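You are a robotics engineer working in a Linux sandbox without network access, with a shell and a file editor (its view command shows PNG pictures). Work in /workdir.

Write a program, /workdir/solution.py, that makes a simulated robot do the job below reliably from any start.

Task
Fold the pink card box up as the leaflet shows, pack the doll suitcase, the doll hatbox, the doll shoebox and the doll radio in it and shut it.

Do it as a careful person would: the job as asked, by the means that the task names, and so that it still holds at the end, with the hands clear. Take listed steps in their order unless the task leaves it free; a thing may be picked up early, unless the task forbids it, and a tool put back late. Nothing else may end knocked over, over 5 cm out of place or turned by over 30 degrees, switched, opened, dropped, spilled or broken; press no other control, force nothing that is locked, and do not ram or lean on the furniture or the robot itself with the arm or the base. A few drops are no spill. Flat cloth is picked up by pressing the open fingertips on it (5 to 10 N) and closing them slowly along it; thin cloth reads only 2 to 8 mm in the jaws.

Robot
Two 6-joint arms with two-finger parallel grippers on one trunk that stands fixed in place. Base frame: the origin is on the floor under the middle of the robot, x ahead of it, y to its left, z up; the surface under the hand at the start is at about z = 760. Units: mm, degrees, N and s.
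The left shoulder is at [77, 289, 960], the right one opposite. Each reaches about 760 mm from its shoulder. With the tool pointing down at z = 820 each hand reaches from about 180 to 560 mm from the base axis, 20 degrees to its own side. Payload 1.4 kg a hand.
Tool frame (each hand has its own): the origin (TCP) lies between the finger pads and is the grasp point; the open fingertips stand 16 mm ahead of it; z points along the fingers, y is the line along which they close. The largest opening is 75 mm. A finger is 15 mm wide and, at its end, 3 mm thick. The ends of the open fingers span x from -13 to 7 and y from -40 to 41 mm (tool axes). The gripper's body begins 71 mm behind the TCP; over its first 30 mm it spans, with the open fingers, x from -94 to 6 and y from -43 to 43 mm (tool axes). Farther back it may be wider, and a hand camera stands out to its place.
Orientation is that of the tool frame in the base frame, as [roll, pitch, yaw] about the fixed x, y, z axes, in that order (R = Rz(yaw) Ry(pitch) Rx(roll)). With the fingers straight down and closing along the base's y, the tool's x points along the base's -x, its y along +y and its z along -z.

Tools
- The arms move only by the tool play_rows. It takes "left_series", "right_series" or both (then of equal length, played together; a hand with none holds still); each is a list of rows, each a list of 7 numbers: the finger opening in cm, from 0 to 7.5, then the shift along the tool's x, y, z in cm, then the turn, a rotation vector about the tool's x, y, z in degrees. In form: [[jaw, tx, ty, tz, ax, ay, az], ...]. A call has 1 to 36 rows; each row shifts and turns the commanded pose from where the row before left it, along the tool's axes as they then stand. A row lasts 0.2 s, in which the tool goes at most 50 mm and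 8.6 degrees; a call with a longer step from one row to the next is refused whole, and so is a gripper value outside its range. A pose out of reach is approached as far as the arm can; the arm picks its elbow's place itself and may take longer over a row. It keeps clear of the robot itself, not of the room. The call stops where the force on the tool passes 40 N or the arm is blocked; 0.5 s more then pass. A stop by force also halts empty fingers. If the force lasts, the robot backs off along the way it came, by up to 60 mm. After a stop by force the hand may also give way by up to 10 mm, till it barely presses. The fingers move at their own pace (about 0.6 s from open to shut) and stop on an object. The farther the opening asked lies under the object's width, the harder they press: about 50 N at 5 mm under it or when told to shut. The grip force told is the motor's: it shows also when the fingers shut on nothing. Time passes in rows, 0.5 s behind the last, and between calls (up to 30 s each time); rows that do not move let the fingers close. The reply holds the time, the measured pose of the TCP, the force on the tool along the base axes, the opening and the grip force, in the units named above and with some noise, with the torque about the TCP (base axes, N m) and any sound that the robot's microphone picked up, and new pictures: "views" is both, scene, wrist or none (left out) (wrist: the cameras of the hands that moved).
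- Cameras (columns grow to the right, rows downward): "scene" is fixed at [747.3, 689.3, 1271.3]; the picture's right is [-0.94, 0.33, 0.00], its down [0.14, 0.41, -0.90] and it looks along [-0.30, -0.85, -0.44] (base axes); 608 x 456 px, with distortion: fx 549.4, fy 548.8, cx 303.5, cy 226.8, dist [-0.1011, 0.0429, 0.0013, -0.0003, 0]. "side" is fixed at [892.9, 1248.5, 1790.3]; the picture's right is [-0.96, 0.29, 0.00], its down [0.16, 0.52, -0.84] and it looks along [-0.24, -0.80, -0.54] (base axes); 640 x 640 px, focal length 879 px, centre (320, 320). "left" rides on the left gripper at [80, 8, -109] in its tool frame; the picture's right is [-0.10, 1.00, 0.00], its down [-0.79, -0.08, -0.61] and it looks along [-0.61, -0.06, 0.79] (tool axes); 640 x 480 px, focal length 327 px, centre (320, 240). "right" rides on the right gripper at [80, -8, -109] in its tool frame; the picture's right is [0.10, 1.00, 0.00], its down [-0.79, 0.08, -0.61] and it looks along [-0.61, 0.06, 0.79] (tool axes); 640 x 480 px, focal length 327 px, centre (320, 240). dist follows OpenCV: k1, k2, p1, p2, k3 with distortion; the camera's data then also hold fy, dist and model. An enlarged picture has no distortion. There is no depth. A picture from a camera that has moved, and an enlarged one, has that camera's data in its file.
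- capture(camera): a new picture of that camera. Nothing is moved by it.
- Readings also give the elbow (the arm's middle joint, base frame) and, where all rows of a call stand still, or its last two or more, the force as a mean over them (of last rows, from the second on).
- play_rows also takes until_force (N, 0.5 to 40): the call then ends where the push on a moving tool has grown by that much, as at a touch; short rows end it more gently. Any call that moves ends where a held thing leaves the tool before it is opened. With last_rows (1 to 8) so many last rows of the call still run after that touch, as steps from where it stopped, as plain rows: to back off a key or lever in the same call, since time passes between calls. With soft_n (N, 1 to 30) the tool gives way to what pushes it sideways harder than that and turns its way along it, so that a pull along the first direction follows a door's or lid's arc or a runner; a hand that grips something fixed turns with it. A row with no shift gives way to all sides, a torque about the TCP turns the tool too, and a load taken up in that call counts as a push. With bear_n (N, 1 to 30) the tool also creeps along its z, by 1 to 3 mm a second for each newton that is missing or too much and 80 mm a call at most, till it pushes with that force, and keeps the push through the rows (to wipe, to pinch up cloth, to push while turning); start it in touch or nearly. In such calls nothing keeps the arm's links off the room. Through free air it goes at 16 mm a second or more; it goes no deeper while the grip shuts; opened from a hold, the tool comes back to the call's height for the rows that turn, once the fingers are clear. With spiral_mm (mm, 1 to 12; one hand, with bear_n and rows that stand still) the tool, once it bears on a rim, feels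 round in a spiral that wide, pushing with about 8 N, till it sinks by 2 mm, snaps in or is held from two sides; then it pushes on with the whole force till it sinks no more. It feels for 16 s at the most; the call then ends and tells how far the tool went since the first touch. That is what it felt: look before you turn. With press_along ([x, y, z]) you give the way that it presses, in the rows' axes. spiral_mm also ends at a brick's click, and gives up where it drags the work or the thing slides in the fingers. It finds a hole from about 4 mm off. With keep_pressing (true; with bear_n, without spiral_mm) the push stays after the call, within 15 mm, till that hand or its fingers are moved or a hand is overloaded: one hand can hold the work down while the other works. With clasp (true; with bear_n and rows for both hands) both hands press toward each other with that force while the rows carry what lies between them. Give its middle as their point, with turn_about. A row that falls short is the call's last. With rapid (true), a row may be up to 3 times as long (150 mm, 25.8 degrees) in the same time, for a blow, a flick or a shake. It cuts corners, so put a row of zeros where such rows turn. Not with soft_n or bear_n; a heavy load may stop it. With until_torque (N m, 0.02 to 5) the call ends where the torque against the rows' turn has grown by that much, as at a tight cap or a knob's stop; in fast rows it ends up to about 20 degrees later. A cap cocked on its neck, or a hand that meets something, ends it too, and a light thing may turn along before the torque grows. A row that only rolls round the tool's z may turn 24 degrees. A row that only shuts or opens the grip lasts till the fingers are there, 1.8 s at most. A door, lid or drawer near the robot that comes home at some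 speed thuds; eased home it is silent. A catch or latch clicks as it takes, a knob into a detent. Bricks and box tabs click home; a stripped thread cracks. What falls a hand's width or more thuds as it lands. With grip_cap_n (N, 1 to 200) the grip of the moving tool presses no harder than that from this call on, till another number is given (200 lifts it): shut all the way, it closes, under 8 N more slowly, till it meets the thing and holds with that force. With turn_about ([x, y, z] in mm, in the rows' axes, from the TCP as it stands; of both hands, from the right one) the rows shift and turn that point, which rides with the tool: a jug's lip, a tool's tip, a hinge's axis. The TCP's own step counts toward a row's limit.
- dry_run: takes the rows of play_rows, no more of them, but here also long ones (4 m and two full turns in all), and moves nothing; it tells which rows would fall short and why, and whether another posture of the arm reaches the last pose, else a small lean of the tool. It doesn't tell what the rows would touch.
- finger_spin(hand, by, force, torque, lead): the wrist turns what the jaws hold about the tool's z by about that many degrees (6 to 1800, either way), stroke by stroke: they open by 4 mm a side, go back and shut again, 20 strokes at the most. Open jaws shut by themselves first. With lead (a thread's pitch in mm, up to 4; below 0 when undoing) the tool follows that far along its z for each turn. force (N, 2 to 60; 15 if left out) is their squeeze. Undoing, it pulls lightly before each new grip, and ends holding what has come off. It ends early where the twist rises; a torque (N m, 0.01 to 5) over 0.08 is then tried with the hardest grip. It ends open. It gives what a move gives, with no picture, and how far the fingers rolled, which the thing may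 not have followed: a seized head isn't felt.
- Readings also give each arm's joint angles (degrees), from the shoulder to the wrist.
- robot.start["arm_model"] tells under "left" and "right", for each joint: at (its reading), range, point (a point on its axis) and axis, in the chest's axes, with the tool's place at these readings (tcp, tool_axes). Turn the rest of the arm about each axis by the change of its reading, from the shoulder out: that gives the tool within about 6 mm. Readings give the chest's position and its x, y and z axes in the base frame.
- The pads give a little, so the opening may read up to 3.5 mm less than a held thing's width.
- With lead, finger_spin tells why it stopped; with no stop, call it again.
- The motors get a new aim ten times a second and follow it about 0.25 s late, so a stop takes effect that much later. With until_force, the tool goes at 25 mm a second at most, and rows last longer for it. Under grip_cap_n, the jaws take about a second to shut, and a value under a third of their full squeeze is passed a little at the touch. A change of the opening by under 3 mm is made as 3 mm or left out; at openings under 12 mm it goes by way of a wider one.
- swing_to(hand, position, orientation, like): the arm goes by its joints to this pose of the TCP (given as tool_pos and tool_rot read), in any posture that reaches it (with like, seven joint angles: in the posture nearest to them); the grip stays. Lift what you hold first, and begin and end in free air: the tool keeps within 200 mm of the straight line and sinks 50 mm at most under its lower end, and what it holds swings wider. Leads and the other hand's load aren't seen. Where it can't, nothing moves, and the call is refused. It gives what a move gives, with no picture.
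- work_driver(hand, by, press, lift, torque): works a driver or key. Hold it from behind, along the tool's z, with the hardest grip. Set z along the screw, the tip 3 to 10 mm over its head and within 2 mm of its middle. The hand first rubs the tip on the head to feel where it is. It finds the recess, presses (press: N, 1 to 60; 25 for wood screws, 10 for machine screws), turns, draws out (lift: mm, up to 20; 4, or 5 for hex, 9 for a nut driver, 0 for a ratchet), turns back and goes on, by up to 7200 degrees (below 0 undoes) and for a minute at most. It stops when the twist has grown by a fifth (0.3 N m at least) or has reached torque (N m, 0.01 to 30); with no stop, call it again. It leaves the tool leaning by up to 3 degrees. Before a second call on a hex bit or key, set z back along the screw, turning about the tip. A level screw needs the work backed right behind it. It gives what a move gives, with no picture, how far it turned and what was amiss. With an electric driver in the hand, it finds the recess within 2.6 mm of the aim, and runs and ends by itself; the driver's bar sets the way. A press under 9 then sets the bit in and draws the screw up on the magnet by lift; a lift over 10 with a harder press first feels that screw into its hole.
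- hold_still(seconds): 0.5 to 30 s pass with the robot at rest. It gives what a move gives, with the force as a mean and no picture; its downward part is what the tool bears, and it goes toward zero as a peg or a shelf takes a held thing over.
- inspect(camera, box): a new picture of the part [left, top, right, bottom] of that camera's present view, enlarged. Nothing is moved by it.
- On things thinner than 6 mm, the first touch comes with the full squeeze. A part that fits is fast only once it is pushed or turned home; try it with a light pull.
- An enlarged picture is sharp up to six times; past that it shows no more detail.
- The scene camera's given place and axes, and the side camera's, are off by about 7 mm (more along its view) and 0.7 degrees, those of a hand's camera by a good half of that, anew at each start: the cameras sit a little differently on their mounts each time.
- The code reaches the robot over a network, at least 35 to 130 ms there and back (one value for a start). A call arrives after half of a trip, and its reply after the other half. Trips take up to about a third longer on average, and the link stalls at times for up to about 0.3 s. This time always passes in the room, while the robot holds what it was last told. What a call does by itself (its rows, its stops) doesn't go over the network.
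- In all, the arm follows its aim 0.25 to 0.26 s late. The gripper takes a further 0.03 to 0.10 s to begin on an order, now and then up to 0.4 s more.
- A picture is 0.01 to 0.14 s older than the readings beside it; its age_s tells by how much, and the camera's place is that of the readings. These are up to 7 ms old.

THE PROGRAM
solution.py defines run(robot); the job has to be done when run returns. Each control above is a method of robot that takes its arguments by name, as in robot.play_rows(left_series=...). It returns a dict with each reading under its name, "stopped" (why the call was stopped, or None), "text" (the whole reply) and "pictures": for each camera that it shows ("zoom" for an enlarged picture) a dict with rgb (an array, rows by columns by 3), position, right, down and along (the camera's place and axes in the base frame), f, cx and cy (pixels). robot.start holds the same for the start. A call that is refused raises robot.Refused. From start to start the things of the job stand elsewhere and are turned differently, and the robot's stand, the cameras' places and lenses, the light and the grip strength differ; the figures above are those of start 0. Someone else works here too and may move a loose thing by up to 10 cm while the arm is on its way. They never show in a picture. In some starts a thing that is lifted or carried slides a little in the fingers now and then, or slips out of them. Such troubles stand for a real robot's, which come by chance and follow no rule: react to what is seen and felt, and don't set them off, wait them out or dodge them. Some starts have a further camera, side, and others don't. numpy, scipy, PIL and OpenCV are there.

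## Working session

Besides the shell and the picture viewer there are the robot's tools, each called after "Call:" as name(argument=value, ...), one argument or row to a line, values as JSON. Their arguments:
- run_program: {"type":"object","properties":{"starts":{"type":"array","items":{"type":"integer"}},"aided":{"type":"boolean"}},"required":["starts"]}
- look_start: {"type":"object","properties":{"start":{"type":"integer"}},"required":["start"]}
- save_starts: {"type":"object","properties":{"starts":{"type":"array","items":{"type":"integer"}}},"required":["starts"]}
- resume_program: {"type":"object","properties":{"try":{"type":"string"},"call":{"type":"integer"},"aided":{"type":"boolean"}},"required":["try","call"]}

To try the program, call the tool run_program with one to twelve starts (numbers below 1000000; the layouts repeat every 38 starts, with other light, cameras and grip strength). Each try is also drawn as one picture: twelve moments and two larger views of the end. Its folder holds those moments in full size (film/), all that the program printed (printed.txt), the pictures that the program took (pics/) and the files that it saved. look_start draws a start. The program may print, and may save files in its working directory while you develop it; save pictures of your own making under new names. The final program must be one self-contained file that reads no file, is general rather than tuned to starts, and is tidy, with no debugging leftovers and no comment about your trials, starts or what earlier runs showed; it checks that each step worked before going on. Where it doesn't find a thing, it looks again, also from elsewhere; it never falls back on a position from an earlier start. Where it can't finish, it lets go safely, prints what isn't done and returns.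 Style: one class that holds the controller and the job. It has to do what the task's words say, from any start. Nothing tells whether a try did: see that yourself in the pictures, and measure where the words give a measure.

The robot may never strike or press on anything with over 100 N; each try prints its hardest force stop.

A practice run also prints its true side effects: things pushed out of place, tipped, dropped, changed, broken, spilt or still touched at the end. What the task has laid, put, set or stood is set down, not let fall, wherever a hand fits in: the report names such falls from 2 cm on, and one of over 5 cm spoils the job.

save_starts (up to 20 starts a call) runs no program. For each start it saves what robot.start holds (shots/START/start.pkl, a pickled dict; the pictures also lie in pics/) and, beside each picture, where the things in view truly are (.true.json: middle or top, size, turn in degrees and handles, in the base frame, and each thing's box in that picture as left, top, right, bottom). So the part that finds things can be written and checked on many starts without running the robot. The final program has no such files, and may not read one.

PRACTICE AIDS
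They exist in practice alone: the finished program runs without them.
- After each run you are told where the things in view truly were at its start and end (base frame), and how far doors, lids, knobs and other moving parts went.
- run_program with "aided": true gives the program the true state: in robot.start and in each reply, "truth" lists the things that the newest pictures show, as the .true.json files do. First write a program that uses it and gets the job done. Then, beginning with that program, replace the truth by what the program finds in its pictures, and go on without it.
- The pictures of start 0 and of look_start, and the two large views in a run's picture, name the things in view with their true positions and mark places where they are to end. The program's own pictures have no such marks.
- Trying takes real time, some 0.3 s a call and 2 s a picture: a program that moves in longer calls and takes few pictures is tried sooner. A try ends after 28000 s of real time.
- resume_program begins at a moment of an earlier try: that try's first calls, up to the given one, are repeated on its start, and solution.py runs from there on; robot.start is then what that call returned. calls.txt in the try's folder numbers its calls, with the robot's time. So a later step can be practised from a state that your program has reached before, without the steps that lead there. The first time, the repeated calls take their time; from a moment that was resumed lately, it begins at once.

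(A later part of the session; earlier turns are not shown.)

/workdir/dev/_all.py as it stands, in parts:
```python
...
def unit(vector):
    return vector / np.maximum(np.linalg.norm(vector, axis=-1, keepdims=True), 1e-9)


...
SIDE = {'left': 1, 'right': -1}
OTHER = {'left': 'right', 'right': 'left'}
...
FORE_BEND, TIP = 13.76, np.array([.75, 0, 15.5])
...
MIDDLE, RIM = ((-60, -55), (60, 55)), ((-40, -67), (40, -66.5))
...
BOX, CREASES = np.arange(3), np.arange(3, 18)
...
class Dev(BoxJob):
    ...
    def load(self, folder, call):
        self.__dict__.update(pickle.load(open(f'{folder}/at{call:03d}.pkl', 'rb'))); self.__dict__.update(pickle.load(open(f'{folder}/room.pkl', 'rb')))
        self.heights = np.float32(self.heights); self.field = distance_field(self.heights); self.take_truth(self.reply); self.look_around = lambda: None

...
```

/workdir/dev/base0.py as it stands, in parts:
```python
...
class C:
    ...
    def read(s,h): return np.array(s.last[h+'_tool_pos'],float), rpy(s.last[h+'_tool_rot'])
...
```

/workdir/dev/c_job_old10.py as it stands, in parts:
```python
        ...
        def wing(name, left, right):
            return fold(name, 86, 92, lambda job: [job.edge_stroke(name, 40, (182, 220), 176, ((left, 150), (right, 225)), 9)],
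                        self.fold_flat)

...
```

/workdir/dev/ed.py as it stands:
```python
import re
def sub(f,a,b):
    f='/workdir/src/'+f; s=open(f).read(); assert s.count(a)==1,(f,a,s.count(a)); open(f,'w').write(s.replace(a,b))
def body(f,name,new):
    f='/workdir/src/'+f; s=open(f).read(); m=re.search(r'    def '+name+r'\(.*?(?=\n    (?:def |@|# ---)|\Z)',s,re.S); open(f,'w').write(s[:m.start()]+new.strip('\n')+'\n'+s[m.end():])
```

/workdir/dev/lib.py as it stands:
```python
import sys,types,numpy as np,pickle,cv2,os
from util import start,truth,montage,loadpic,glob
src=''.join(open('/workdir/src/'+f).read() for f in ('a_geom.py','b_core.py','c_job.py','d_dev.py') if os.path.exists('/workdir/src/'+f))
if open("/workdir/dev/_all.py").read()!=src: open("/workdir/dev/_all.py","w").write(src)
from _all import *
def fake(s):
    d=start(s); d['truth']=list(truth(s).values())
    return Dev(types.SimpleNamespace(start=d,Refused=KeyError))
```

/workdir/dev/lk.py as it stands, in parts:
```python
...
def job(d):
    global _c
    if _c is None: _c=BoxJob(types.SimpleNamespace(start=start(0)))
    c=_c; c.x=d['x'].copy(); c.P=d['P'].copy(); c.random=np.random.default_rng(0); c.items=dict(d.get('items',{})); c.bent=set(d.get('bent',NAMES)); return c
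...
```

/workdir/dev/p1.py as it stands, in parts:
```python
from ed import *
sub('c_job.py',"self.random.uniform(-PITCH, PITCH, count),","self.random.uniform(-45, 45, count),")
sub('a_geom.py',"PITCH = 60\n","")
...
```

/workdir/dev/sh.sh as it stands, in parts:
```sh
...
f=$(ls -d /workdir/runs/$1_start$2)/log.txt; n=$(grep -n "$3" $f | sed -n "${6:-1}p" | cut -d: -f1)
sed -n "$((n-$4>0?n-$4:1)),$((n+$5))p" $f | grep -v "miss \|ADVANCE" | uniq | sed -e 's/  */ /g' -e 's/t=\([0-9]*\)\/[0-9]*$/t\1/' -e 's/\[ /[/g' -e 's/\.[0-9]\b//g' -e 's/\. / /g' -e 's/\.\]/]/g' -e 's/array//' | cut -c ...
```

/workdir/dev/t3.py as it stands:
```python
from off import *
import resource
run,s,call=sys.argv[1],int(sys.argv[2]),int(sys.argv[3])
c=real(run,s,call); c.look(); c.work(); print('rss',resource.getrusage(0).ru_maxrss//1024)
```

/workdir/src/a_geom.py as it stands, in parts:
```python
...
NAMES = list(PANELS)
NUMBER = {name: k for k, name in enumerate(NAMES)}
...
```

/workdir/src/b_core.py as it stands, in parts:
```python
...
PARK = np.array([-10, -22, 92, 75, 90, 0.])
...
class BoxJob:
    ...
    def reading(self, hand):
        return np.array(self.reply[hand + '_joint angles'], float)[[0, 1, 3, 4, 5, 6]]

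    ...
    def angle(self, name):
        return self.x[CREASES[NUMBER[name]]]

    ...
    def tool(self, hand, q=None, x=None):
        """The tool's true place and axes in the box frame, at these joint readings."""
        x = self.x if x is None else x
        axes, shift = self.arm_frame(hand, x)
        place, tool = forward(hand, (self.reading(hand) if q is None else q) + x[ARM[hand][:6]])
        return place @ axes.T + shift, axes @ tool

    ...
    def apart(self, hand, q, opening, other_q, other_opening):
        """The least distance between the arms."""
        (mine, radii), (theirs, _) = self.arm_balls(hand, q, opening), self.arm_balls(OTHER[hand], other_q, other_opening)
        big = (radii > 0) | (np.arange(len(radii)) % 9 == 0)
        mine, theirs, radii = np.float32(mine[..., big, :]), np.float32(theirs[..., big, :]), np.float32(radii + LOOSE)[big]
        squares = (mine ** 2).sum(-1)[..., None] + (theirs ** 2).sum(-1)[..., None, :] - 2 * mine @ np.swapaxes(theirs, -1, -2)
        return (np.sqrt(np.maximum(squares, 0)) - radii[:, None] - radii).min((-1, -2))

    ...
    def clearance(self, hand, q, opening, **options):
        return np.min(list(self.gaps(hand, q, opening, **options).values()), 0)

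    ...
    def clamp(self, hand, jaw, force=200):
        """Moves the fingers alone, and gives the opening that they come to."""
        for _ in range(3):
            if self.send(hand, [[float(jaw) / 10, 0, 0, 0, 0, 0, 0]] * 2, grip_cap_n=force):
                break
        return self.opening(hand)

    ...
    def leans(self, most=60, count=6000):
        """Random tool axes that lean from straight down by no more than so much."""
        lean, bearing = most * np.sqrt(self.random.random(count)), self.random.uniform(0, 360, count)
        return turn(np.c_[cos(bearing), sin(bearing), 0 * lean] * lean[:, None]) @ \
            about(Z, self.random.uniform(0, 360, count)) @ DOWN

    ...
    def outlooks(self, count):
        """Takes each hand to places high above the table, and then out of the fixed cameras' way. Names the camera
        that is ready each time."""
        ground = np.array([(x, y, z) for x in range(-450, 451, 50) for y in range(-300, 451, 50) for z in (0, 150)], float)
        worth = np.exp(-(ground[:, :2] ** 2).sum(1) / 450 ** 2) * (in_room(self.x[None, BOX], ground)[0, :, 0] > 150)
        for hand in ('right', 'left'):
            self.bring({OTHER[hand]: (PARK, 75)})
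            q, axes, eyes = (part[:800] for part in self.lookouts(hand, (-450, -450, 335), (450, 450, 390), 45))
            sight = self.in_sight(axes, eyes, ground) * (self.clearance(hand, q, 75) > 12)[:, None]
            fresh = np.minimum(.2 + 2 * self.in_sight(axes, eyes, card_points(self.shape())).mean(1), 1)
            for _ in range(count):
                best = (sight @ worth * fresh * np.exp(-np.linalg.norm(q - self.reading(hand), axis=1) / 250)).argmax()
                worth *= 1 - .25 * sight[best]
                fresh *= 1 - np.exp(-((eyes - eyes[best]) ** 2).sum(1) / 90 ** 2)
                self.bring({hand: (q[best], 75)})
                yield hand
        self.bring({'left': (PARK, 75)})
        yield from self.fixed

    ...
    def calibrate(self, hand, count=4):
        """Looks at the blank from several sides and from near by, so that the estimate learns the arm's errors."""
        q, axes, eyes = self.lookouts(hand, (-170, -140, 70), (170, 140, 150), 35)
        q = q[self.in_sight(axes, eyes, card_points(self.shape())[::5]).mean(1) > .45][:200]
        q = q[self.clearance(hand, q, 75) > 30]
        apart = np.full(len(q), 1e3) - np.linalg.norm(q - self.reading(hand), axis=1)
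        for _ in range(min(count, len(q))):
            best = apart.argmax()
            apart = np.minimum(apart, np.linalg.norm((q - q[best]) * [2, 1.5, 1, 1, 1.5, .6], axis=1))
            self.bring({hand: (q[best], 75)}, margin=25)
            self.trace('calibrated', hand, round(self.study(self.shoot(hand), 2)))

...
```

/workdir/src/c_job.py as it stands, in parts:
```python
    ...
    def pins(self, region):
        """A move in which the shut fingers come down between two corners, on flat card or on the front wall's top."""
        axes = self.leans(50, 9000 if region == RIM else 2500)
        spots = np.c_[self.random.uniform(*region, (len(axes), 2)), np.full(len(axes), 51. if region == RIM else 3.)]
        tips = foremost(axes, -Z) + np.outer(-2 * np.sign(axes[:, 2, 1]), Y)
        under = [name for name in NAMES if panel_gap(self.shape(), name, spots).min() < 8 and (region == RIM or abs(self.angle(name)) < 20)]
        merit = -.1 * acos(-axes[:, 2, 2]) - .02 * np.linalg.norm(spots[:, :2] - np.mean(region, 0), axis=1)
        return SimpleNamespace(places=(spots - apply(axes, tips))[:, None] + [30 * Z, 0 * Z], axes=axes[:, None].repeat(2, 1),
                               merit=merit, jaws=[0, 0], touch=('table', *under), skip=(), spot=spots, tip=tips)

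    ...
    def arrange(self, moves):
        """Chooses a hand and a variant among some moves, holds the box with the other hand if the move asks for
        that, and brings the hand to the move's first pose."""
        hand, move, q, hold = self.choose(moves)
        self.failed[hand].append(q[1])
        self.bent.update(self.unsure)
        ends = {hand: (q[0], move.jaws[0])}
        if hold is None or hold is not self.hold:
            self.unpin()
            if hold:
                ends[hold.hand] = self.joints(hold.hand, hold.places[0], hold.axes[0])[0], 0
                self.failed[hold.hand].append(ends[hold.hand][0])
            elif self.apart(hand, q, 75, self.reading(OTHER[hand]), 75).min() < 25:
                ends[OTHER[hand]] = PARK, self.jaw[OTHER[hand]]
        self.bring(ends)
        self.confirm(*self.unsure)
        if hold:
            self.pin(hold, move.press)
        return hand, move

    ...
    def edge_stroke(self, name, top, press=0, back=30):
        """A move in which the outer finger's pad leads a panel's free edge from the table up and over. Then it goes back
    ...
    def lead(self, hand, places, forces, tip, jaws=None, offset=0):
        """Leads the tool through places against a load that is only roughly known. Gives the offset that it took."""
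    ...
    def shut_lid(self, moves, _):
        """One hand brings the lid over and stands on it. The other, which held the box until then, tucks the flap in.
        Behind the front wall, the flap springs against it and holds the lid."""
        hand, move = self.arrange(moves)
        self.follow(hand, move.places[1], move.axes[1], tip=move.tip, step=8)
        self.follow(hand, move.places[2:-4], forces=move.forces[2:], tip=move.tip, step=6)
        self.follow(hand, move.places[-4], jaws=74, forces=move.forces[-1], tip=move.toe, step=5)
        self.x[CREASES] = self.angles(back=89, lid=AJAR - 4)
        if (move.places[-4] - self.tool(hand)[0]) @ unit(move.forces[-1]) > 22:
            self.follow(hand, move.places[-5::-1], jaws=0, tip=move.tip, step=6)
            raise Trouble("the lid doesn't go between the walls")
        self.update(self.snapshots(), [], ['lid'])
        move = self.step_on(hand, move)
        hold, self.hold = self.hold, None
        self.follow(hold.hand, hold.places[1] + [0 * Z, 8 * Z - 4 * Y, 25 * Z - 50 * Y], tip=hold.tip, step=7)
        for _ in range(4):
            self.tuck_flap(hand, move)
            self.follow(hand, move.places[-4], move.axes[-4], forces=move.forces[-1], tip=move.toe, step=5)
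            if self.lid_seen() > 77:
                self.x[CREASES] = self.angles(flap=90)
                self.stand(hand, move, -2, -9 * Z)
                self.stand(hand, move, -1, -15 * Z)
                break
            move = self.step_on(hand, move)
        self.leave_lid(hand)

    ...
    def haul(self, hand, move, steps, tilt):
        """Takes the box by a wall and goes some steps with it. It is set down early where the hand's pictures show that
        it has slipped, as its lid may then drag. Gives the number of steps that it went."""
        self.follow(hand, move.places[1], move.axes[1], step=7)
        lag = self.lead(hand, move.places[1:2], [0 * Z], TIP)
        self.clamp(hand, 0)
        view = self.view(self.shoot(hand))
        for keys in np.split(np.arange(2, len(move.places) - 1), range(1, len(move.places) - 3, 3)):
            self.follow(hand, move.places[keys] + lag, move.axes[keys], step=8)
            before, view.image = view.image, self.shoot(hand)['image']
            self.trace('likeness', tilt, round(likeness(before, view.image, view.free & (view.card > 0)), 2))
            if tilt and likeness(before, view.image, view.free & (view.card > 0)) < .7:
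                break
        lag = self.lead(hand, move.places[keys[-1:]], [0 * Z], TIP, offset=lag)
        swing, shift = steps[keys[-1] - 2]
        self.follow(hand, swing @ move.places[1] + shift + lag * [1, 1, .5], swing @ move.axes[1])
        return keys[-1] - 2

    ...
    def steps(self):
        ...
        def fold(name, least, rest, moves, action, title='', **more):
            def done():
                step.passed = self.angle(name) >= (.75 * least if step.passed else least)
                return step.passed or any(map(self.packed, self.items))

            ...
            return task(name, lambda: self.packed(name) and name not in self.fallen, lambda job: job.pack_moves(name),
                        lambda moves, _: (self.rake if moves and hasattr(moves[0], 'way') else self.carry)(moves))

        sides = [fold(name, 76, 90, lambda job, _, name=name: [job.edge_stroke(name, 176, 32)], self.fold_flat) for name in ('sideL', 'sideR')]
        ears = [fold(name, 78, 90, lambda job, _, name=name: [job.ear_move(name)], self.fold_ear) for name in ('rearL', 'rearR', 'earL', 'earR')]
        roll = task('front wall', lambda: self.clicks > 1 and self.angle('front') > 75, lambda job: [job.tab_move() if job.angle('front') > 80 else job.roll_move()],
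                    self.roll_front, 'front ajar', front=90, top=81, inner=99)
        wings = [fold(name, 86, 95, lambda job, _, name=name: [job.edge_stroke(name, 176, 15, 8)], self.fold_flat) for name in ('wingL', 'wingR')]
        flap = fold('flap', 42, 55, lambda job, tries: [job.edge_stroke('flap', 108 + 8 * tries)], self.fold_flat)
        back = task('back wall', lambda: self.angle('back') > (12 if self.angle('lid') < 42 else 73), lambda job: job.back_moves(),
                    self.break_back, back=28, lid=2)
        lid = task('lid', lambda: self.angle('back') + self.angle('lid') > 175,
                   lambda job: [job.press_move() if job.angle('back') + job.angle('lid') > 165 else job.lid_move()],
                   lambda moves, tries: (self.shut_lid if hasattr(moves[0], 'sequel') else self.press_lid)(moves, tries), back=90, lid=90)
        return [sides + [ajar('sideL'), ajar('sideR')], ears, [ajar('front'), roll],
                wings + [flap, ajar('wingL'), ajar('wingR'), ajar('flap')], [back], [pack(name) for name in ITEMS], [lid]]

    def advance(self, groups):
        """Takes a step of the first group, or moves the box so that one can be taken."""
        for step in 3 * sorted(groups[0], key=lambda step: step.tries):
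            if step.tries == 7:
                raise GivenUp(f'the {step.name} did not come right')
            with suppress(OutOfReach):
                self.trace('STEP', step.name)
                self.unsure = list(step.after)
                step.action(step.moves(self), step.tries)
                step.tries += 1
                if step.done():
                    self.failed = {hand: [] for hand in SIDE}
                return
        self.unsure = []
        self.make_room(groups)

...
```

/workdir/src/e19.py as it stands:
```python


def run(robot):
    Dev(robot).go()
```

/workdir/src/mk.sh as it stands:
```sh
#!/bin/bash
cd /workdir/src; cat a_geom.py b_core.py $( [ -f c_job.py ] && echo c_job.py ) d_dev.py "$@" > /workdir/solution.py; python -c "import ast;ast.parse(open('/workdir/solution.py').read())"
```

```bash
cd /workdir; cat > dev/wing.py <<'E'
import pickle,glob,sys,os,re,numpy as np
from lib import NAMES,NUMBER,CREASES
for d0 in sorted(glob.glob('/workdir/runs/08[0-9]_start*')+glob.glob('/workdir/runs/09[0-9]_start*')):
    if not os.path.exists(d0+'/log.txt'): continue
    L=open(d0+'/log.txt').read().split('\n')
    i=next((i for i,l in enumerate(L) if 'shut_lid tip' in l),None)
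    if i is None: continue
    n=[int(m[1]) for l in L[:i] if (m:=re.match(r'\s+look (\d+) ',l))]
    if not n or not os.path.exists(f'{d0}/look{n[-1]:03d}.pkl'): continue
    d=pickle.load(open(f'{d0}/look{n[-1]:03d}.pkl','rb')); k=[NUMBER[a] for a in ('wingL','wingR','sideL','sideR','rearL','rearR')]
    sl=[l for l in L[i:] if 'shut_lid tip' in l][:3]
    print(os.path.basename(d0)[:3],d0.split('start')[1],'true',d['true'][k].round().astype(int),'est',d['x'][CREASES][k[:4]].round().astype(int),' '.join(re.findall(r'lid=\d+|wing.=\d+',' '.join(sl))))
E
cd dev; python wing.py; grep -n "wing" ../src/a_geom.py | cut -c1-220
```

```text
080 39 true [94 95 91 92 92 92] est [93 95 91 91] lid=53 lid=62
080 40 true [95 96 89 91 84 94] est [96 96 91 91] lid=50 lid=58
080 42 true [95 94 92 91 92 92] est [120  94  91  91] lid=50 lid=61
080 43 true [96 95 92 91 93 92] est [96 95 91 91] lid=51 lid=61
080 44 true [94 96 92 91 92 94] est [93 97 91 91] lid=48 lid=59
080 45 true [94 96 91 91 92 92] est [94 96 91 91] lid=52 lid=61
080 46 true [96 93 91 91 93 92] est [96 94 91 91] lid=52 lid=63
080 48 true [98 97 92 91 92 92] est [98 97 91 91] lid=50 lid=62
080 51 true [96 97 92 91 92 94] est [96 97 91 91] lid=50 lid=61
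080 63 true [92 92 91 91 93 93] est [92 92 91 91] lid=51 lid=60
081 52 true [95 95 91 90 94 92] est [95 95 91 90] lid=51 lid=61
081 56 true [97 95 91 92 93 92] est [96 95 91 91] lid=50 lid=61
081 57 true [95 95 92 92 94 93] est [95 95 91 91] lid=50 lid=61
081 61 true [94 95 92 91 92 92] est [94 95 91 90] lid=49 lid=59
081 62 true [95 95 91 89 92 92] est [99 93 91 90] lid=52 lid=62
081 64 true [96 94 91 91 92 93] est [95 93 91 91] lid=50 lid=59
083 125 true [95 98 92 89 92 92] est [94 98 91 91] lid=50 lid=59
083 60 true [94 96 92 90 92 92] est [94 96 91 91] lid=49 lid=61
083 65 true [92 97 92 91 93 94] est [92 96 91 91] lid=53 lid=62
083 67 true [94 95 92 91 93 92] est [94 94 91 91] lid=52 lid=62
083 68 true [94 96 90 92 92 92] est [94 96 91 91] lid=54 lid=62
083 69 true [94 95 91 92 92 92] est [94 94 91 91] lid=53 lid=62
083 70 true [95 94 91 91 93 92] est [95 94 91 91] lid=50 lid=61
083 71 true [96 95 92 91 92 92] est [95 95 91 91] lid=51 lid=60
083 72 true [95 96 92 91 90 92] est [95 97 91 91] lid=53 lid=64
083 74 true [95 96 92 91 92 92] est [94 96 91 91] lid=51 lid=60
083 75 true [95 93 92 92 94 93] est [94 93 91 91] lid=46 lid=58
089 237 true [93 96 91 92 93 92] est [93 96 91 91] lid=50 lid=59
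089 239 true [95 96 91 91 92 92] est [95 96 91 91] lid=46 lid=56
089 240 true [78 96 91 92 93 92] est [77 96 91 91] lid=41
089 243 true [94 96 91 92 92 92] est [95 96 91 91] lid=50 lid=60
089 247 true [92 94 91 92 92 92] est [93 94 91 91] lid=51 lid=61
089 249 true [96 96 92 91 92 91] est [ 96 102  91  91] lid=51 lid=61
089 250 true [94 96 92 91 92 92] est [94 95 91 91] lid=50 lid=62
089 258 true [94 93 91 92 93 92] est [94 93 91 91] lid=50 lid=60
221:                ('wing', 'lid', (92, 0), (0, -1),
241:           'wingL': (40, (182, 220), ((-25, 150), (70, 225))), 'wingR': (40, (182, 220), ((-70, 150), (25, 225)))}
244:         'wingL': ([(-117, 168, 1.5), (-117, 205, 1.5)], X), 'wingR': ([(117, 168, 1.5), (117, 205, 1.5)], -X),
249:           'wingL': (((-109, 182), (-102, 212)), ('sideR', 'wingR')), 'wingR': (((102, 182), (109, 212)), ('sideL', 'wingL')),
250:           'flap': (((-25, 263), (25, 270)), ('sideL', 'sideR', 'wingL', 'wingR'))}
320:    swing, edge = about(X, angle), card_points(frames)[:, 1].min() * Y
321:    return swing @ frames[0], (frames[1] - edge) @ swing.T + edge
350:STOWAGE = np.array([[-84, -54], [84, 62]])  # the part of the box's bottom that its wings and flap leave free
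```

```bash
cd /workdir; f() { sed -e 's/  */ /g' -e 's/t=\([0-9]*\)\/[0-9]*$//' -e 's/\[ /[/g' -e 's/\.[0-9]\b//g' -e 's/\. / /g' -e 's/\.\]/]/g' -e 's/array//' | cut -c1-150; }; grep -n "wingL" runs/089_start240/log.txt | head -24 | tail -16 | f; n=$(grep -n "wingL=7[0-9]" runs/089_start240/log.txt | head -1 | cut -d: -f1); echo; sed -n "$((n-8)),$((n+3))p" runs/089_start240/log.txt | grep -v "miss \|likeness" | f
```

```text
227:ADVANCE call 580 ['wingL', 'wingR', 'flap ajar']
228: STEP wingL
231: STEP wingL
234: STEP wingL
278:ADVANCE call 659 ['wingL', 'wingR', 'flap ajar']
279: STEP wingL
288:677 r fold_flat tip [-75 205 27] err [12 -1 1] F [-4 -0 1] w 30 wingL=132 
289:679 r squash tip [-60 204 19] err [13 -0 -1] F [-2 0 3] w 30 wingL=151 
290:681 r squash tip [-62 204 12] err [6 0 -1] F [-1 0 3] w 30 wingL=160 
291:683 r squash tip [-60 206 6] err [7 2 -4] F [-0 -0 5] w 30 wingL=172 
293:687 r fold_flat tip [-109 205 60] err [0 -1 1] F [0 -0 -0] w 30 wingL=96 
294: look 38 n3 q46 ['wingL'] off [-0 -0 -0] wingL:101/96 
295: vantage ['wingL']
296: look 39 n4 q48 ['wingL'] off [-1 -0 -0] wingL:101/96 
297: vantage ['wingL']
298: look 40 n5 q49 off [-0 -0 -0] wingL:97/96 

814 r lead tip [19 -70 33] err [1 -1 5 ] F [0 -0 -0] w 36 
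816 r lead tip [16 -69 27] err [0 -1 2] F [1 -2 -0] w 36 
820 r haul tip [17 -75 28] err [-0 -3 2] F [0 0 -1] w 8 box [530 -197 46] 
823 r haul tip [-86 -49 25] err [-1 -5 -0] F [1 -3 -0] w 8 flap=60 box [466 -229 18] 
826 r haul tip [-157 13 25] err [-1 0 -0] F [0 -1 -1] w 8 flap=53 wingL=76 box [408 -228 -14] 
829 r haul tip [-206 88 27] err [-4 1 0] F [0 -1 -1] w 8 box [358 -222 -44] 
```

```bash
cd /workdir; f() { sed -e 's/  */ /g' -e 's/t=\([0-9]*\)\/[0-9]*$//' -e 's/\[ /[/g' -e 's/\.[0-9]\b//g' -e 's/\. / /g' -e 's/\.\]/]/g' -e 's/array//' | cut -c1-130; }; grep -A10 "look 81 " runs/089_start240/log.txt | f; for d in runs/08[0-9]_start*; do [ -f $d/log.txt ] && grep "shut_lid tip" $d/log.txt | sed -n 3p | tr '[]' '  ' | awk '{printf "%.0f,%.0f ", $10,$11}'; done; echo; cd dev; python - <<'E'
from lk import *
import re
L=open('/workdir/runs/089_start240/log.txt').read().split('\n'); i=[k for k,l in enumerate(L) if l.startswith('823 ')][0]
n=[int(m[1]) for l in L[:i] if (m:=re.match(r'\s+look (\d+) ',l))][-1]
d=pickle.load(open(f'/workdir/runs/089_start240/look{n:03d}.pkl','rb')); c=job(d)
for h in SIDE: print(n,h,c.tool(h,d['pics'][0]['joints'][h])[0],d['pics'][0]['joints'][h])
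E
sed -n '/    def gaps/,/def apart/p' ../src/b_core.py
```

```text
 look 81 n4 q41 off [-0 0 0] top:81/92 inner:99/88 flap:53/46 
1553 l haul tip [-52 -69 38] err [0 -0 10] F [0 -0 6] w 35 
1555 l lead tip [-53 -69 38] err [0 -0 11] F [0 0 4] w 35 
 miss [-0 0 -11]
1557 l lead tip [-53 -68 37] err [0 0 18] F [1 -0 10] w 35 
 miss [-0 -0 -10]
1559 l lead tip [-53 -68 37 ] err [0 0 25] F [-0 -1 11] w 35 
 miss [-0 -0 -9]
1563 l haul tip [-51 -71 30] err [1 1 25] F [-0 -1 11] w 8 top=93 back=46 
 likeness 7 0.99
1566 l haul tip [-85 -41 31] err [19 -8 27] F [2 -4 14] w 8 box [334 -112 -114] 
-3,-5 2,0 1,-4 -0,-4 6,-4 -2,-3 -1,-6 -0,-5 2,-5 3,-5 0,-3 -1,-4 -3,-2 2,-6 -0,-6 2,-2 -0,-3 -2,-2 -1,-5 -0,-4 -0,-5 1,-6 1,-4 1,-3 2,-8 1,-3 1,-2 -1,-2 6,-3 15,11 -0,-2 -2,-3 2,-5 0,-5 0,-3 
47 left [  8.1 274.6  81.2] [41.1 31.2 97.  46.7 90.  84.5]
47 right [ -3.6 -69.   87.6] [  3.7  48.7  65.2  46.1  73.2 -40.6]
    def gaps(self, hand, q, opening, frames=None, skip=(), other=None):
        """The arm's least distance from the table, the card, the things around and the other arm."""
        centres, radii = self.arm_balls(hand, q, opening)
        fingers, radii = radii == 0, radii + LOOSE
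        gaps = self.card_gaps(centres, radii, frames or panel_frames(self.angles()), skip)
        axes, origin = self.box_frame()
        world = centres @ axes.T + origin
        around = self.field[cells(world)] - radii
        gaps['room'] = around[..., ~fingers if 'low things' in skip else slice(None)].min(-1)
        low = world[..., 2] - radii < TABLE + 60
        for name in self.items.keys() - set(skip):
            gaps[name] = np.full(low.shape, 35.)
            gaps[name][low] = self.item_gap(name, world[low]) - np.broadcast_to(radii, low.shape)[low]
            gaps[name] = gaps[name].min(-1)
        if 'arm' not in skip:
            other = (self.reading(OTHER[hand]), self.jaw[OTHER[hand]]) if other is None else other
            gaps['arm'] = self.apart(hand, q, opening, *other)
        return gaps

    def apart(self, hand, q, opening, other_q, other_opening):
```

```bash
cd /workdir; f() { sed -e 's/  */ /g' -e 's/t=\([0-9]*\)\/[0-9]*$//' -e 's/\[ /[/g' -e 's/\.[0-9]\b//g' -e 's/\. / /g' -e 's/\.\]/]/g' -e 's/array//' | cut -c1-135; }; awk '/STEP sideL ajar/{f=1} /STEP sideL$/{exit} f' runs/089_start249/log.txt | grep -v "miss \|ADVANCE\|STEP\|lead" | f | awk '/chose/{n++} n<=2 || n>=7 || /chose/ || /look.*sideL/' | head -60; for s in 237 239 243 247 249 250 258; do grep -o " lid=[0-9]*" runs/089_start$s/log.txt | tail -1; done | tr '\n' ' '
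```

```text
 chose left q [50 68 47 31 74 -10] lean 35 at [-121 -20 19] hold (([36, 27 , 19 ]), 17) 2s
 look 1 n4 q48 off [-0 -0 0 ] box [314 -246 -159]
181 r pin tip [34 29 -0] err [2 1 -3 ] F [4 -0 27] w 0 
183 l lift_edge tip [-150 -18 -0] err [-0 -1 0] F [-0 -2 6] w 59 
185 l lift_edge tip [-135 -18 -1] err [14 0 -0] F [-10 -1 5] w 60 
187 l lift_edge tip [-134 -16 10] err [0 2 1] F [-13 2 -1 ] w 61 sideL=10 
189 l lift_edge tip [-132 -17 12] err [-0 1 -3] F [-13 1 -2] w 61 sideL=13 
191 l lift_edge tip [-28 -23 11] err [100 -4 -11] F [2 5 -1] w 60 sideL=0 
193 l lift_edge tip [-156 -17 51] err [-3 -0 1] F [2 -5 0] w 60 
 look 2 n3 q47 off [-0 -1 -0] sideL:-0/0 
 chose left q [49 60 61 25 73 -10 ] lean 35 at [-121 -42 19] hold (([36, 27 , 19 ]), 17) 1s
 look 3 n3 q51 off [-0 -1 0 ] 
203 l lift_edge tip [-148 -41 -0] err [1 -2 0] F [-0 -0 5] w 59 
205 l lift_edge tip [-134 -40 -0] err [14 0 0] F [-11 1 4] w 60 
207 l lift_edge tip [-133 -38 11] err [-0 1 1] F [-12 0 -1] w 61 sideL=12 
209 l lift_edge tip [-22 -58 6] err [108 -18 -10] F [0 -1 -0] w 60 sideL=0 box [312 -245 -158] 
211 l lift_edge tip [-153 -39 52] err [0 0 2] F [0 -3 0] w 60 
 look 4 n3 q49 off [-0 -1 0] sideL:-0/0 
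 chose left q [50 67 46 39 78 -10] lean 28 at [-121 -39 19] hold (([36, 27 , 19 ]), 17) 1s
 look 6 n3 q46 off [0 -1 -0] sideL:-0/0 
 chose left q [50 59 63 24 77 -9 ] lean 33 at [-121 -41 18] hold (([36, 27 , 19 ]), 17) 1s
 look 8 n3 q48 off [0 -1 -0 ] sideL:0/0 
 chose left q [50 57 67 21 75 -6] lean 35 at [-121 -42 19] hold (([36, 27 , 19 ]), 17) 1s
 look 10 n3 q46 off [-0 -1 0] sideL:0/0 
 chose left q [50 70 38 46 77 -6] lean 26 at [-122 -32 20] hold (([36, 27 , 19 ]), 17) 1s
 look 12 n4 q48 off [0 -2 0] sideL:-0/0 
 chose left q [50 56 70 20 77 -4] lean 34 at [-121 -40 19] hold (([20, 38, 18]), 29) 2s
 look 13 n4 q50 off [0 -3 0] 
312 r pin tip [11 37 -1] err [-5 10 -6] F [7 -1 28 ] w 0 
314 l lift_edge tip [-149 -40 -0] err [0 -2 0] F [0 0 5] w 59 
316 l lift_edge tip [-134 -40 -1] err [14 -0 -0] F [-11 -2 5] w 61 
318 l lift_edge tip [-133 -38 7] err [0 2 -1] F [-12 -1 -1] w 61 sideL=7 
320 l lift_edge tip [-131 -38 14] err [0 1 -1] F [-13 -1 -0] w 61 sideL=16 
322 l lift_edge tip [-16 -64 9] err [111 -24 -12] F [-0 -1 0] w 60 sideL=1 box [304 -245 -152] 
324 l lift_edge tip [-158 -37 51] err [-4 0 1] F [1 -3 0] w 60 
 look 14 n3 q44 off [0 -2 0 ] sideL:0/1 
 chose left q [51 55 73 17 79 -4] lean 35 at [-121 -38 18] hold (([20, 38, 18]), 29) 1s
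 look 15 n3 q48 off [0 -2 0] 
334 l lift_edge tip [-151 -36 -0] err [-1 -1 0] F [0 0 6 ] w 59 
336 l lift_edge tip [-134 -35 0] err [16 0 0] F [-11 0 3] w 61 
338 l lift_edge tip [-133 -35 7 ] err [0 0 -3 ] F [-13 0 -0] w 61 sideL=8 
340 l lift_edge tip [-131 -35 15] err [-0 0 -2] F [-13 -0 -1] w 61 sideL=16 
342 l lift_edge tip [-130 -36 17] err [-2 -0 -7 ] F [-15 3 -1 ] w 61 sideL=20 
344 l lift_edge tip [-126 -36 25] err [-2 -0 -5 ] F [-14 0 2] w 61 sideL=31 
346 l lift_edge tip [-84 -40 24] err [34 -4 -11] F [-9 4 2] w 60 sideL=100 
348 l lift_edge tip [-157 -33 50] err [-3 1 0] F [1 -1 0] w 60 sideL=51 
 look 16 n3 q49 off [0 -2 -0] sideL:50/51 
 lid=92  lid=94  lid=94  lid=92  lid=94  lid=95  lid=94 
```

```bash
cd /workdir/dev; cat > edge.py <<'E'
import glob,re,os,numpy as np
R=[]
for f in sorted(glob.glob('/workdir/runs/08[0-9]_start*/log.txt')+glob.glob('/workdir/runs/079_start*/log.txt')+glob.glob('/workdir/runs/09*_start*/log.txt')):
    for k,part in enumerate(p for p in open(f).read().split('ADVANCE') if 'lift_edge' in p):
        lean=int(re.search(r'lean (\d+)',part)[1]); a=[int(v) for v in re.findall(r'side.=(\d+)',part)]
        R.append((lean,bool(a) and a[-1]>4,os.path.basename(os.path.dirname(f))[:3]+':'+f.split('start')[1].split('/')[0],k))
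for lo,hi in ((0,12),(12,20),(20,26),(26,31),(31,40)):
    r=[x for x in R if lo<=x[0]<hi]; print(lo,hi,len(r),sum(x[1] for x in r),[x[2] for x in r if not x[1]])
E
python edge.py
```

```text
0 12 35 32 ['079:9', '080:51', '083:74']
12 20 14 10 ['079:22', '080:44', '081:57', '083:67']
20 26 21 16 ['079:9', '080:42', '080:48', '081:59', '083:71']
26 31 11 7 ['083:67', '089:240', '089:249', '089:249']
31 40 20 13 ['081:59', '081:59', '089:249', '089:249', '089:249', '089:249', '089:249']
```

```bash
cd /workdir/dev; mkdir -p old19 && cp ../src/[a-d]_*.py old19/; python - <<'E'
from ed import *
sub('c_job.py','''        """A move in which the shut fingers come down between two corners, on flat card or on the front wall's top."""
        axes = self.leans(50, 9000 if region == RIM else 2500)
''','''        """A move in which the shut fingers come down between two corners, on flat card or on the front wall's top.
        On flat card they don't lean far sideways, where a fingertip's edge would dig in."""
        axes = self.leans(50, 9000 if region == RIM else 3200)
        axes = axes[(abs(axes[:, 2, 1]) < .56) | (region == RIM)]
''')
sub('c_job.py','''            elif self.apart(hand, q, 75, self.reading(OTHER[hand]), 75).min() < 25:
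                ends[OTHER[hand]] = PARK, self.jaw[OTHER[hand]]
''','''            elif self.apart(hand, q, 75, self.reading(other), 75).min() < 25 or \\
                    min(self.clearance(other, self.reading(other), 75, frames=shape, skip=('arm',)) for shape in move.shapes) < 30:
                ends[other] = PARK, self.jaw[other]
''')
sub('c_job.py','''        ends = {hand: (q[0], move.jaws[0])}
''','''        ends, other = {hand: (q[0], move.jaws[0])}, OTHER[hand]
''')
sub('c_job.py','''        lag = self.lead(hand, move.places[1:2], [0 * Z], TIP)
        self.clamp(hand, 0)
''','''        lag = self.lead(hand, move.places[1:2], [0 * Z], TIP).clip(-6, 12)
        self.clamp(hand, 0)
''')
sub('c_job.py','@ unit(move.forces[-1]) > 22:','@ unit(move.forces[-1]) > 12:')
sub('c_job.py','''                step.passed = self.angle(name) >= (.75 * least if step.passed else least)
''','''                slack = 3 if name.startswith('wing') and not title and self.angle('back') < 12 else least / 4
                step.passed = self.angle(name) >= least - slack * step.passed
''')
sub('c_job.py',"job.edge_stroke('flap', 108 + 8 * tries)","job.edge_stroke('flap', min(108 + 8 * tries, 156))")
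sub('c_job.py','if step.tries == 7:','if step.tries == 12:')
sub('b_core.py','''            for _ in range(count):
                best = (sight @ worth''','''            for _ in range(min(count, len(q))):
                best = (sight @ worth''')
E
grep -n "def lookouts" -A2 ../src/b_core.py | head -1; sed -n '/def find_box/,/def settle/p' ../src/b_core.py; sed -n '/    def play(/,/def push/p' ../src/b_core.py
```

```text
648:    def lookouts(self, hand, low, high, steep, count=60000):
    def find_box(self, pictures):
        """Finds the box anywhere on the table. Gives its likeliest pose, the likeliest that is turned the other
        way round, and the area of card that bears them out."""
        views = [self.view(picture) for picture in pictures]
        masks = [card_colour(view.image) for view in views]
        votes = ndimage.gaussian_filter(matches(views, masks) ** 2, 12)
        spot, angles = GROUND[np.unravel_index(votes.argmax(), votes.shape)], self.angles()
        views = [weighed(view, 2 * mask - 1, spot, 4) for view, mask in zip(views, masks)]
        starts = [np.r_[(spot - about(Z, yaw) @ card_points(self.shape()).mean(0))[:2], yaw] for yaw in range(0, 360, 30)]
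        fits = [climb(lambda pose: self.card_cover(views, pose, angles), start, [24, 24, 12], 1) for start in starts]
        fits = sorted((climb(lambda pose: self.card_cover(views, pose, angles), pose, [6, 6, 3], 2) for _, pose in fits),
                      key=lambda fit: -fit[0])
        area, best = fits[0]
        return [best] + [pose for _, pose in fits if cos(pose[2] - best[2]) < 0][:1], area

    def settle(self, poses, pictures):
    def play(self, hand, goals, jaws, extra=0., resumes=3):
        """Moves a hand as far as its rows are in reach. It goes on if card merely slips out between open fingers."""
        jaws, extra = np.broadcast_to(jaws, len(goals)), np.broadcast_to(extra, (len(goals), 6))
        rows, numbers = self.rows(hand, goals, jaws, extra)
        for first in range(0, len(rows), 36):
            part = rows[first:first + 36]
            short = re.search(r'fall short: rows? (\d+).*', self.robot.dry_run(**{hand + '_series': part})['text'])
            part = part[:int(short[1]) - 1] if short else part
            if part and not self.send(hand, part):
                slip = re.search(r'row (\d+).*left the tool', self.reply['stopped'])
                done = slip and numbers[first + min(int(slip[1]), len(part)) - 1]
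                if not (slip and resumes and jaws[done] > 3):
                    raise Stopped(f"the {hand} arm was stopped: {self.reply['stopped']}")
                if self.hold and self.hold.hand != hand:
                    self.pin(self.hold, self.hold.press)
                return self.play(hand, goals[done:], jaws[done:], extra[done:], resumes - 1)
            if short:
                self.stay(hand)
                raise Stopped(f'the {hand} arm would {short[0]}')
        self.goal[hand] = goals[-1]

    def send(self, hand, rows, **options):
        """Plays rows and tells whether they ran to their end."""
        self.reply = self.robot.play_rows(**{hand + '_series': rows}, **options)
        self.clicks += self.reply['text'].count('click')
        for row in np.array(rows):
            place, axes = self.aim[hand]
            self.aim[hand], self.jaw[hand] = (place + 10 * axes @ row[1:4], axes @ turn(row[4:])), 10 * row[0]
        return self.heed_stop()

    def heed_stop(self):
        """After a stop, both hands rest where they have got to. Tells whether the last move ran to its end."""
        for hand in SIDE if self.reply['stopped'] else ():
            self.stay(hand)
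            self.aim[hand] = forward(hand, self.reading(hand))
        return not self.reply['stopped']

    def stay(self, hand):
        """Takes the pose that a hand has got to as its goal, with no push, and gives its place."""
        self.goal[hand], self.force[hand] = self.reading(hand), 0 * Z
        return self.tool(hand)[0]

    def clamp(self, hand, jaw, force=200):
        """Moves the fingers alone, and gives the opening that they come to."""
        for _ in range(3):
            if self.send(hand, [[float(jaw) / 10, 0, 0, 0, 0, 0, 0]] * 2, grip_cap_n=force):
                break
        return self.opening(hand)

    def travel(self, hand, way, jaw):
        """Takes a hand through free air, by way of these joint readings. Its fingers move once they are clear."""
        stops, goals = [self.reading(hand), *way], []
        for a, b in zip(stops[:-1], stops[1:]):
            if goals and np.array_equal(a, b):
                continue
            places, axes = forward(hand, np.linspace(a, b, 9))
            length = np.linalg.norm(np.diff(places, axis=0), axis=1).max() * 8
            swing = np.linalg.norm(turn_of(np.swapaxes(axes[:-1], 1, 2) @ axes[1:]), axis=1).max() * 8
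            count = int(max(length / 34, swing / 6)) + 2
            share = np.linspace(0, 1, count + 1)[1:, None]
            goals += list(a + (b - a) * (share - .1 * sin(360 * share)))
        clear = np.min([self.clearance(hand, np.array(goals), opening) for opening in np.linspace(jaw, self.jaw[hand], 3)], 0)
        self.play(hand, goals, np.where(np.arange(len(goals)) < np.argmax(clear >= min(clear.max(), 10)), self.jaw[hand], jaw))
        if shift_by(hand, goals[-1], self.reading(hand) - goals[-1]) > 9:
            self.aim_anew(hand)

    def aim_anew(self, hand):
        """Sends a hand to its goal by its pose, since rows that fall a little short leave its aim off unnoticed."""
        place, axes = forward(hand, self.goal[hand])
        self.trace('RESYNC', hand, self.reading(hand) - self.goal[hand], self.reply[OTHER[hand] + '_contact_force'])
        with suppress(self.robot.Refused):
            self.reply = self.robot.swing_to(hand=hand, position=place.tolist(), like=np.insert(self.goal[hand], 2, 0).tolist(),
                                             orientation=Rotation.from_matrix(axes).as_euler('xyz', degrees=True).tolist())
            self.aim[hand] = place, axes
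            self.trace('RESYNC', self.reply['stopped'], self.reading(hand) - self.goal[hand], self.reply[OTHER[hand] + '_contact_force'])
            self.heed_stop()

    def push(self, hand, q, force, tip=(0, 0, 15)):
```

```bash
cd /workdir/dev; (timeout 500 python t3.py 089 240 761 2>&1 | cut -c1-120 | tail -14) ; cd ../src; ./mk.sh e19.py; free -m | head -2
```

```text
  slide from [ 531.7 -189.8  405.8] to [351.4 -23.  575.8] tilt 7 in 17 real 10
  flap ok right t=62 real 12
  back wall ok right t=104 real 12
  carried suitcase left t=153 real 13
  carried hatbox left t=180 real 14
  carried radio left t=214 real 14
  rake ok shoebox left
  carried shoebox left t=268 real 15
  lid ok right t=341 real 19
  lid ok right t=354 real 19
the box is folded, packed and shut
rss 215
               total        used        free      shared  buff/cache   available
Mem:            3984         429        3246          13         574        3555
```

Call:
run_program(
  starts=[278,282,286,299,266,269,283,294,301,280,284],
  aided=true,
)

```text
start 278: the program ran to its end; ended at 1982 s after 1196 calls; force stops 0; side effects: wardrobe tray was pushed out of place; picture: runs/090_start278/film.png
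truly, at the start (base frame, mm): pink card box middle [400.0, -126.0, 761.0], turned -142.0 degrees; doll suitcase middle [666.0, 217.0, 773.0], turned -141.0 degrees; pink card box inside top [401.0, -127.0, 763.0], turned -142.0 degrees; doll hatbox middle [594.0, 160.0, 773.0], turned -145.0 degrees; doll shoebox middle [716.0, 147.0, 773.0], turned -152.0 degrees; doll radio middle [641.0, 93.0, 772.0], turned -139.0 degrees; pink card box right front ear middle [245.0, -124.0, 761.0], turned to -0.0 degrees (shut 90.0, open 0.0); pink card box wall top middle [324.0, -29.0, 761.0], turned to -0.0 degrees (shut 90.0, open 0.0); pink card box front wall middle [341.0, -50.0, 761.0], turned to -0.0 degrees (shut 90.0, open 0.0); pink card box inner wall middle [307.0, -8.0, 761.0], turned to 0.0 degrees (shut 90.0, open 0.0); pink card box right side middle [305.0, -200.0, 761.0], turned to 0.0 degrees (shut 90.0, open 0.0); pink card box left front ear middle [434.0, 26.0, 761.0], turned to -0.0 degrees (shut 90.0, open 0.0); pink card box right back ear middle [364.0, -275.0, 761.0], turned to 0.0 degrees (shut 90.0, open 0.0); pink card box back wall middle [459.0, -201.0, 761.0], turned to -0.0 degrees (shut 90.0, open 0.0); pink card box left side middle [495.0, -51.0, 761.0], turned to 0.0 degrees (shut 90.0, open 0.0); pink card box left back ear middle [554.0, -126.0, 761.0], turned to 0.0 degrees (shut 90.0, open 0.0)
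truly, at the end (base frame, mm): pink card box middle [585.0, 83.0, 761.0], turned -155.0 degrees; doll suitcase middle [609.0, 99.0, 772.0], turned -171.0 degrees; pink card box inside top [586.0, 81.0, 763.0], turned -155.0 degrees; doll hatbox middle [663.0, 85.0, 772.0], turned -127.0 degrees; doll shoebox middle [798.0, 202.0, 773.0], turned -162.0 degrees; doll radio middle [634.0, 141.0, 771.0], turned -155.0 degrees; red dress doll right arm middle [387.0, -469.0, 876.0], turned to 45.5 degrees (shut 0.0, open 170.0); red dress doll right leg middle [380.0, -440.0, 858.0], turned to 66.0 degrees (shut 0.0, open 90.0); red dress doll middle [390.0, -474.0, 858.0], turned -140.0 degrees; red dress doll head middle [394.0, -494.0, 870.0], turned to 0.2 degrees (shut 0.0, open 50.0); red dress doll left leg middle [384.0, -439.0, 837.0], turned to 25.0 degrees (shut 0.0, open 90.0); toy swing middle [388.0, -460.0, 865.0], turned -125.0 degrees; red dress doll left arm middle [374.0, -480.0, 849.0], turned to 44.2 degrees (shut 0.0, open 170.0); swing seat middle [385.0, -449.0, 829.0], turned to 5.2 degrees (shut 0.0, open 45.0); doll shoe middle [178.0, -501.0, 773.0], turned -135.0 degrees; doll shoe middle [168.0, -518.0, 773.0], turned -135.0 degrees
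truly, parts that move: pink card box right front ear turns from 90 (shut) to 0 (open) degrees: -0 at the start, -78.9 to 172 on the way, 89.6 at the end; pink card box wall top turns from 90 (shut) to 0 (open) degrees: -0 at the start, -0 to 97.7 on the way, 79.6 at the end; pink card box front wall turns from 90 (shut) to 0 (open) degrees: -0 at the start, -0 to 90.9 on the way, 89.5 at the end; pink card box inner wall turns from 90 (shut) to 0 (open) degrees: 0 at the start, 0 to 109.4 on the way, 99.4 at the end; pink card box right side turns from 90 (shut) to 0 (open) degrees: 0 at the start, 0 to 161.8 on the way, 91.6 at the end; pink card box left front ear turns from 90 (shut) to 0 (open) degrees: -0 at the start, -78.9 to 172 on the way, 89.6 at the end; pink card box right back ear turns from 90 (shut) to 0 (open) degrees: 0 at the start, -78.9 to 172 on the way, 92.3 at the end; pink card box back wall turns from 90 (shut) to 0 (open) degrees: -0 at the start, -1.2 to 89.2 on the way, 31.9 at the end
the fingers missed the suitcase
the shoebox has moved
the box has no place where the arms reach it
the box has no place where the arms reach it
the box has no place where the arms reach it
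the box has no place where the arms reach it
the box has no place where the arms reach it
the box has no place where the arms reach it
the box has no place where the arms reach it
the box has no place where the arms reach it
the box has no place where the arms reach it
the box has no place where the arms reach it
the box has no place where the arms reach it
the box has no place where the arms reach it
the box has no place where the arms reach it
the box has no place where the arms reach it
the box has no place where the arms reach it
too much goes wrong
not done: shoebox, lid
t=1982 real 2923 cpu 942

start 282: the program ran to its end; ended at 2577 s after 1832 calls; force stops 0; side effects: none; picture: runs/090_start282/film.png
truly, at the start (base frame, mm): pink card box middle [486.0, -212.0, 761.0], turned -103.0 degrees; doll suitcase middle [535.0, 246.0, 773.0], turned -158.0 degrees; pink card box inside top [487.0, -212.0, 763.0], turned -103.0 degrees; doll hatbox middle [449.0, 215.0, 773.0], turned -162.0 degrees; doll shoebox middle [561.0, 164.0, 773.0], turned -169.0 degrees; doll radio middle [474.0, 137.0, 772.0], turned -156.0 degrees; pink card box inner wall middle [339.0, -179.0, 761.0], turned to -0.0 degrees (shut 90.0, open 0.0); pink card box wall top middle [365.0, -185.0, 761.0], turned to -0.0 degrees (shut 90.0, open 0.0); pink card box left front ear middle [417.0, -73.0, 761.0], turned to -0.0 degrees (shut 90.0, open 0.0); pink card box front wall middle [392.0, -191.0, 761.0], turned to -0.0 degrees (shut 90.0, open 0.0); pink card box left side middle [512.0, -94.0, 761.0], turned to 0.0 degrees (shut 90.0, open 0.0); pink card box right front ear middle [364.0, -308.0, 761.0], turned to -0.0 degrees (shut 90.0, open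 0.0); pink card box right side middle [459.0, -330.0, 761.0], turned to 0.0 degrees (shut 90.0, open 0.0); pink card box left back ear middle [605.0, -115.0, 761.0], turned to 0.0 degrees (shut 90.0, open 0.0); pink card box back wall middle [579.0, -233.0, 761.0], turned to -0.0 degrees (shut 90.0, open 0.0); pink card box right back ear middle [552.0, -350.0, 761.0], turned to 0.0 degrees (shut 90.0, open 0.0)
truly, at the end (base frame, mm): pink card box middle [441.0, -174.0, 761.0], turned -167.0 degrees; doll suitcase middle [392.0, -157.0, 772.0], turned -171.0 degrees; pink card box inside top [441.0, -175.0, 763.0], turned -167.0 degrees; doll hatbox middle [490.0, -175.0, 772.0], turned 66.0 degrees; doll shoebox middle [481.0, -137.0, 772.0], turned -165.0 degrees; doll radio middle [402.0, -205.0, 771.0], turned 176.0 degrees; pink card box right back ear middle [389.0, -256.0, 785.0], turned to 89.5 degrees (shut 90.0, open 0.0); pink card box right lid wing middle [354.0, -199.0, 789.0], turned to 96.0 degrees (shut 90.0, open 0.0); pink card box right side middle [347.0, -196.0, 786.0], turned to 91.2 degrees (shut 90.0, open 0.0); pink card box lid middle [442.0, -181.0, 807.0], turned to 94.6 degrees (shut 90.0, open 0.0); pink card box back wall middle [457.0, -244.0, 786.0], turned to 87.5 degrees (shut 90.0, open 0.0); pink card box right front ear middle [360.0, -123.0, 785.0], turned to 89.6 degrees (shut 90.0, open 0.0); pink card box wall top middle [425.0, -107.0, 810.0], turned to 86.6 degrees (shut 90.0, open 0.0); pink card box lid flap middle [426.0, -115.0, 785.0], turned to 85.1 degrees (shut 90.0, open 0.0); pink card box left back ear middle [523.0, -224.0, 785.0], turned to 89.5 degrees (shut 90.0, open 0.0); pink card box inner wall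 middle [425.0, -111.0, 786.0], turned to 92.5 degrees (shut 90.0, open 0.0)
truly, parts that move: pink card box inner wall turns from 90 (shut) to 0 (open) degrees: -0 at the start, -20.1 to 108.9 on the way, 92.5 at the end; pink card box wall top turns from 90 (shut) to 0 (open) degrees: -0 at the start, -14.5 to 97.6 on the way, 86.6 at the end; pink card box left front ear turns from 90 (shut) to 0 (open) degrees: -0 at the start, -78.4 to 172 on the way, 89.6 at the end; pink card box front wall turns from 90 (shut) to 0 (open) degrees: -0 at the start, -18.6 to 91.4 on the way, 89.4 at the end; pink card box left side turns from 90 (shut) to 0 (open) degrees: 0 at the start, 0 to 161.7 on the way, 88.9 at the end; pink card box right front ear turns from 90 (shut) to 0 (open) degrees: -0 at the start, -78.9 to 172 on the way, 89.6 at the end; pink card box right side turns from 90 (shut) to 0 (open) degrees: 0 at the start, 0 to 161.6 on the way, 91.2 at the end; pink card box left back ear turns from 90 (shut) to 0 (open) degrees: 0 at the start, -78.9 to 172 on the way, 89.5 at the end
the left arm was stopped: stopped in row 11 (left hand): the arm was blocked (hand on something outside); the commanded pose is now the measured one
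the right arm was stopped: stopped in row 10 (right hand): the held thing left the tool; the commanded pose is now the measured one
the box has no place where the arms reach it
the lid doesn't go between the walls
the box has no place where the arms reach it
the box is folded, packed and shut
t=2577 real 3542 cpu 874

start 286: the program ran to its end; ended at 1655 s after 1329 calls; force stops 1, the hardest at 40 N; side effects: none; picture: runs/090_start286/film.png
truly, at the start (base frame, mm): pink card box middle [492.0, -173.0, 761.0], turned -115.0 degrees; doll suitcase middle [424.0, 80.0, 773.0], turned 13.0 degrees; pink card box inside top [493.0, -173.0, 763.0], turned -115.0 degrees; doll hatbox middle [514.0, 99.0, 773.0], turned 9.0 degrees; doll shoebox middle [410.0, 165.0, 773.0], turned 2.0 degrees; doll radio middle [501.0, 180.0, 772.0], turned 15.0 degrees; pink card box inner wall middle [356.0, -108.0, 761.0], turned to -0.0 degrees (shut 90.0, open 0.0); pink card box wall top middle [380.0, -120.0, 761.0], turned to -0.0 degrees (shut 90.0, open 0.0); pink card box front wall middle [405.0, -132.0, 761.0], turned to -0.0 degrees (shut 90.0, open 0.0); pink card box right front ear middle [352.0, -240.0, 761.0], turned to -0.0 degrees (shut 90.0, open 0.0); small white tray middle [462.0, 132.0, 765.0], turned 9.0 degrees; pink card box left front ear middle [455.0, -22.0, 761.0], turned to -0.0 degrees (shut 90.0, open 0.0); pink card box right side middle [440.0, -282.0, 761.0], turned to 0.0 degrees (shut 90.0, open 0.0); pink card box left side middle [543.0, -64.0, 761.0], turned to 0.0 degrees (shut 90.0, open 0.0); pink card box back wall middle [578.0, -214.0, 761.0], turned to -0.0 degrees (shut 90.0, open 0.0); pink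 card box right back ear middle [526.0, -322.0, 761.0], turned to 0.0 degrees (shut 90.0, open 0.0)
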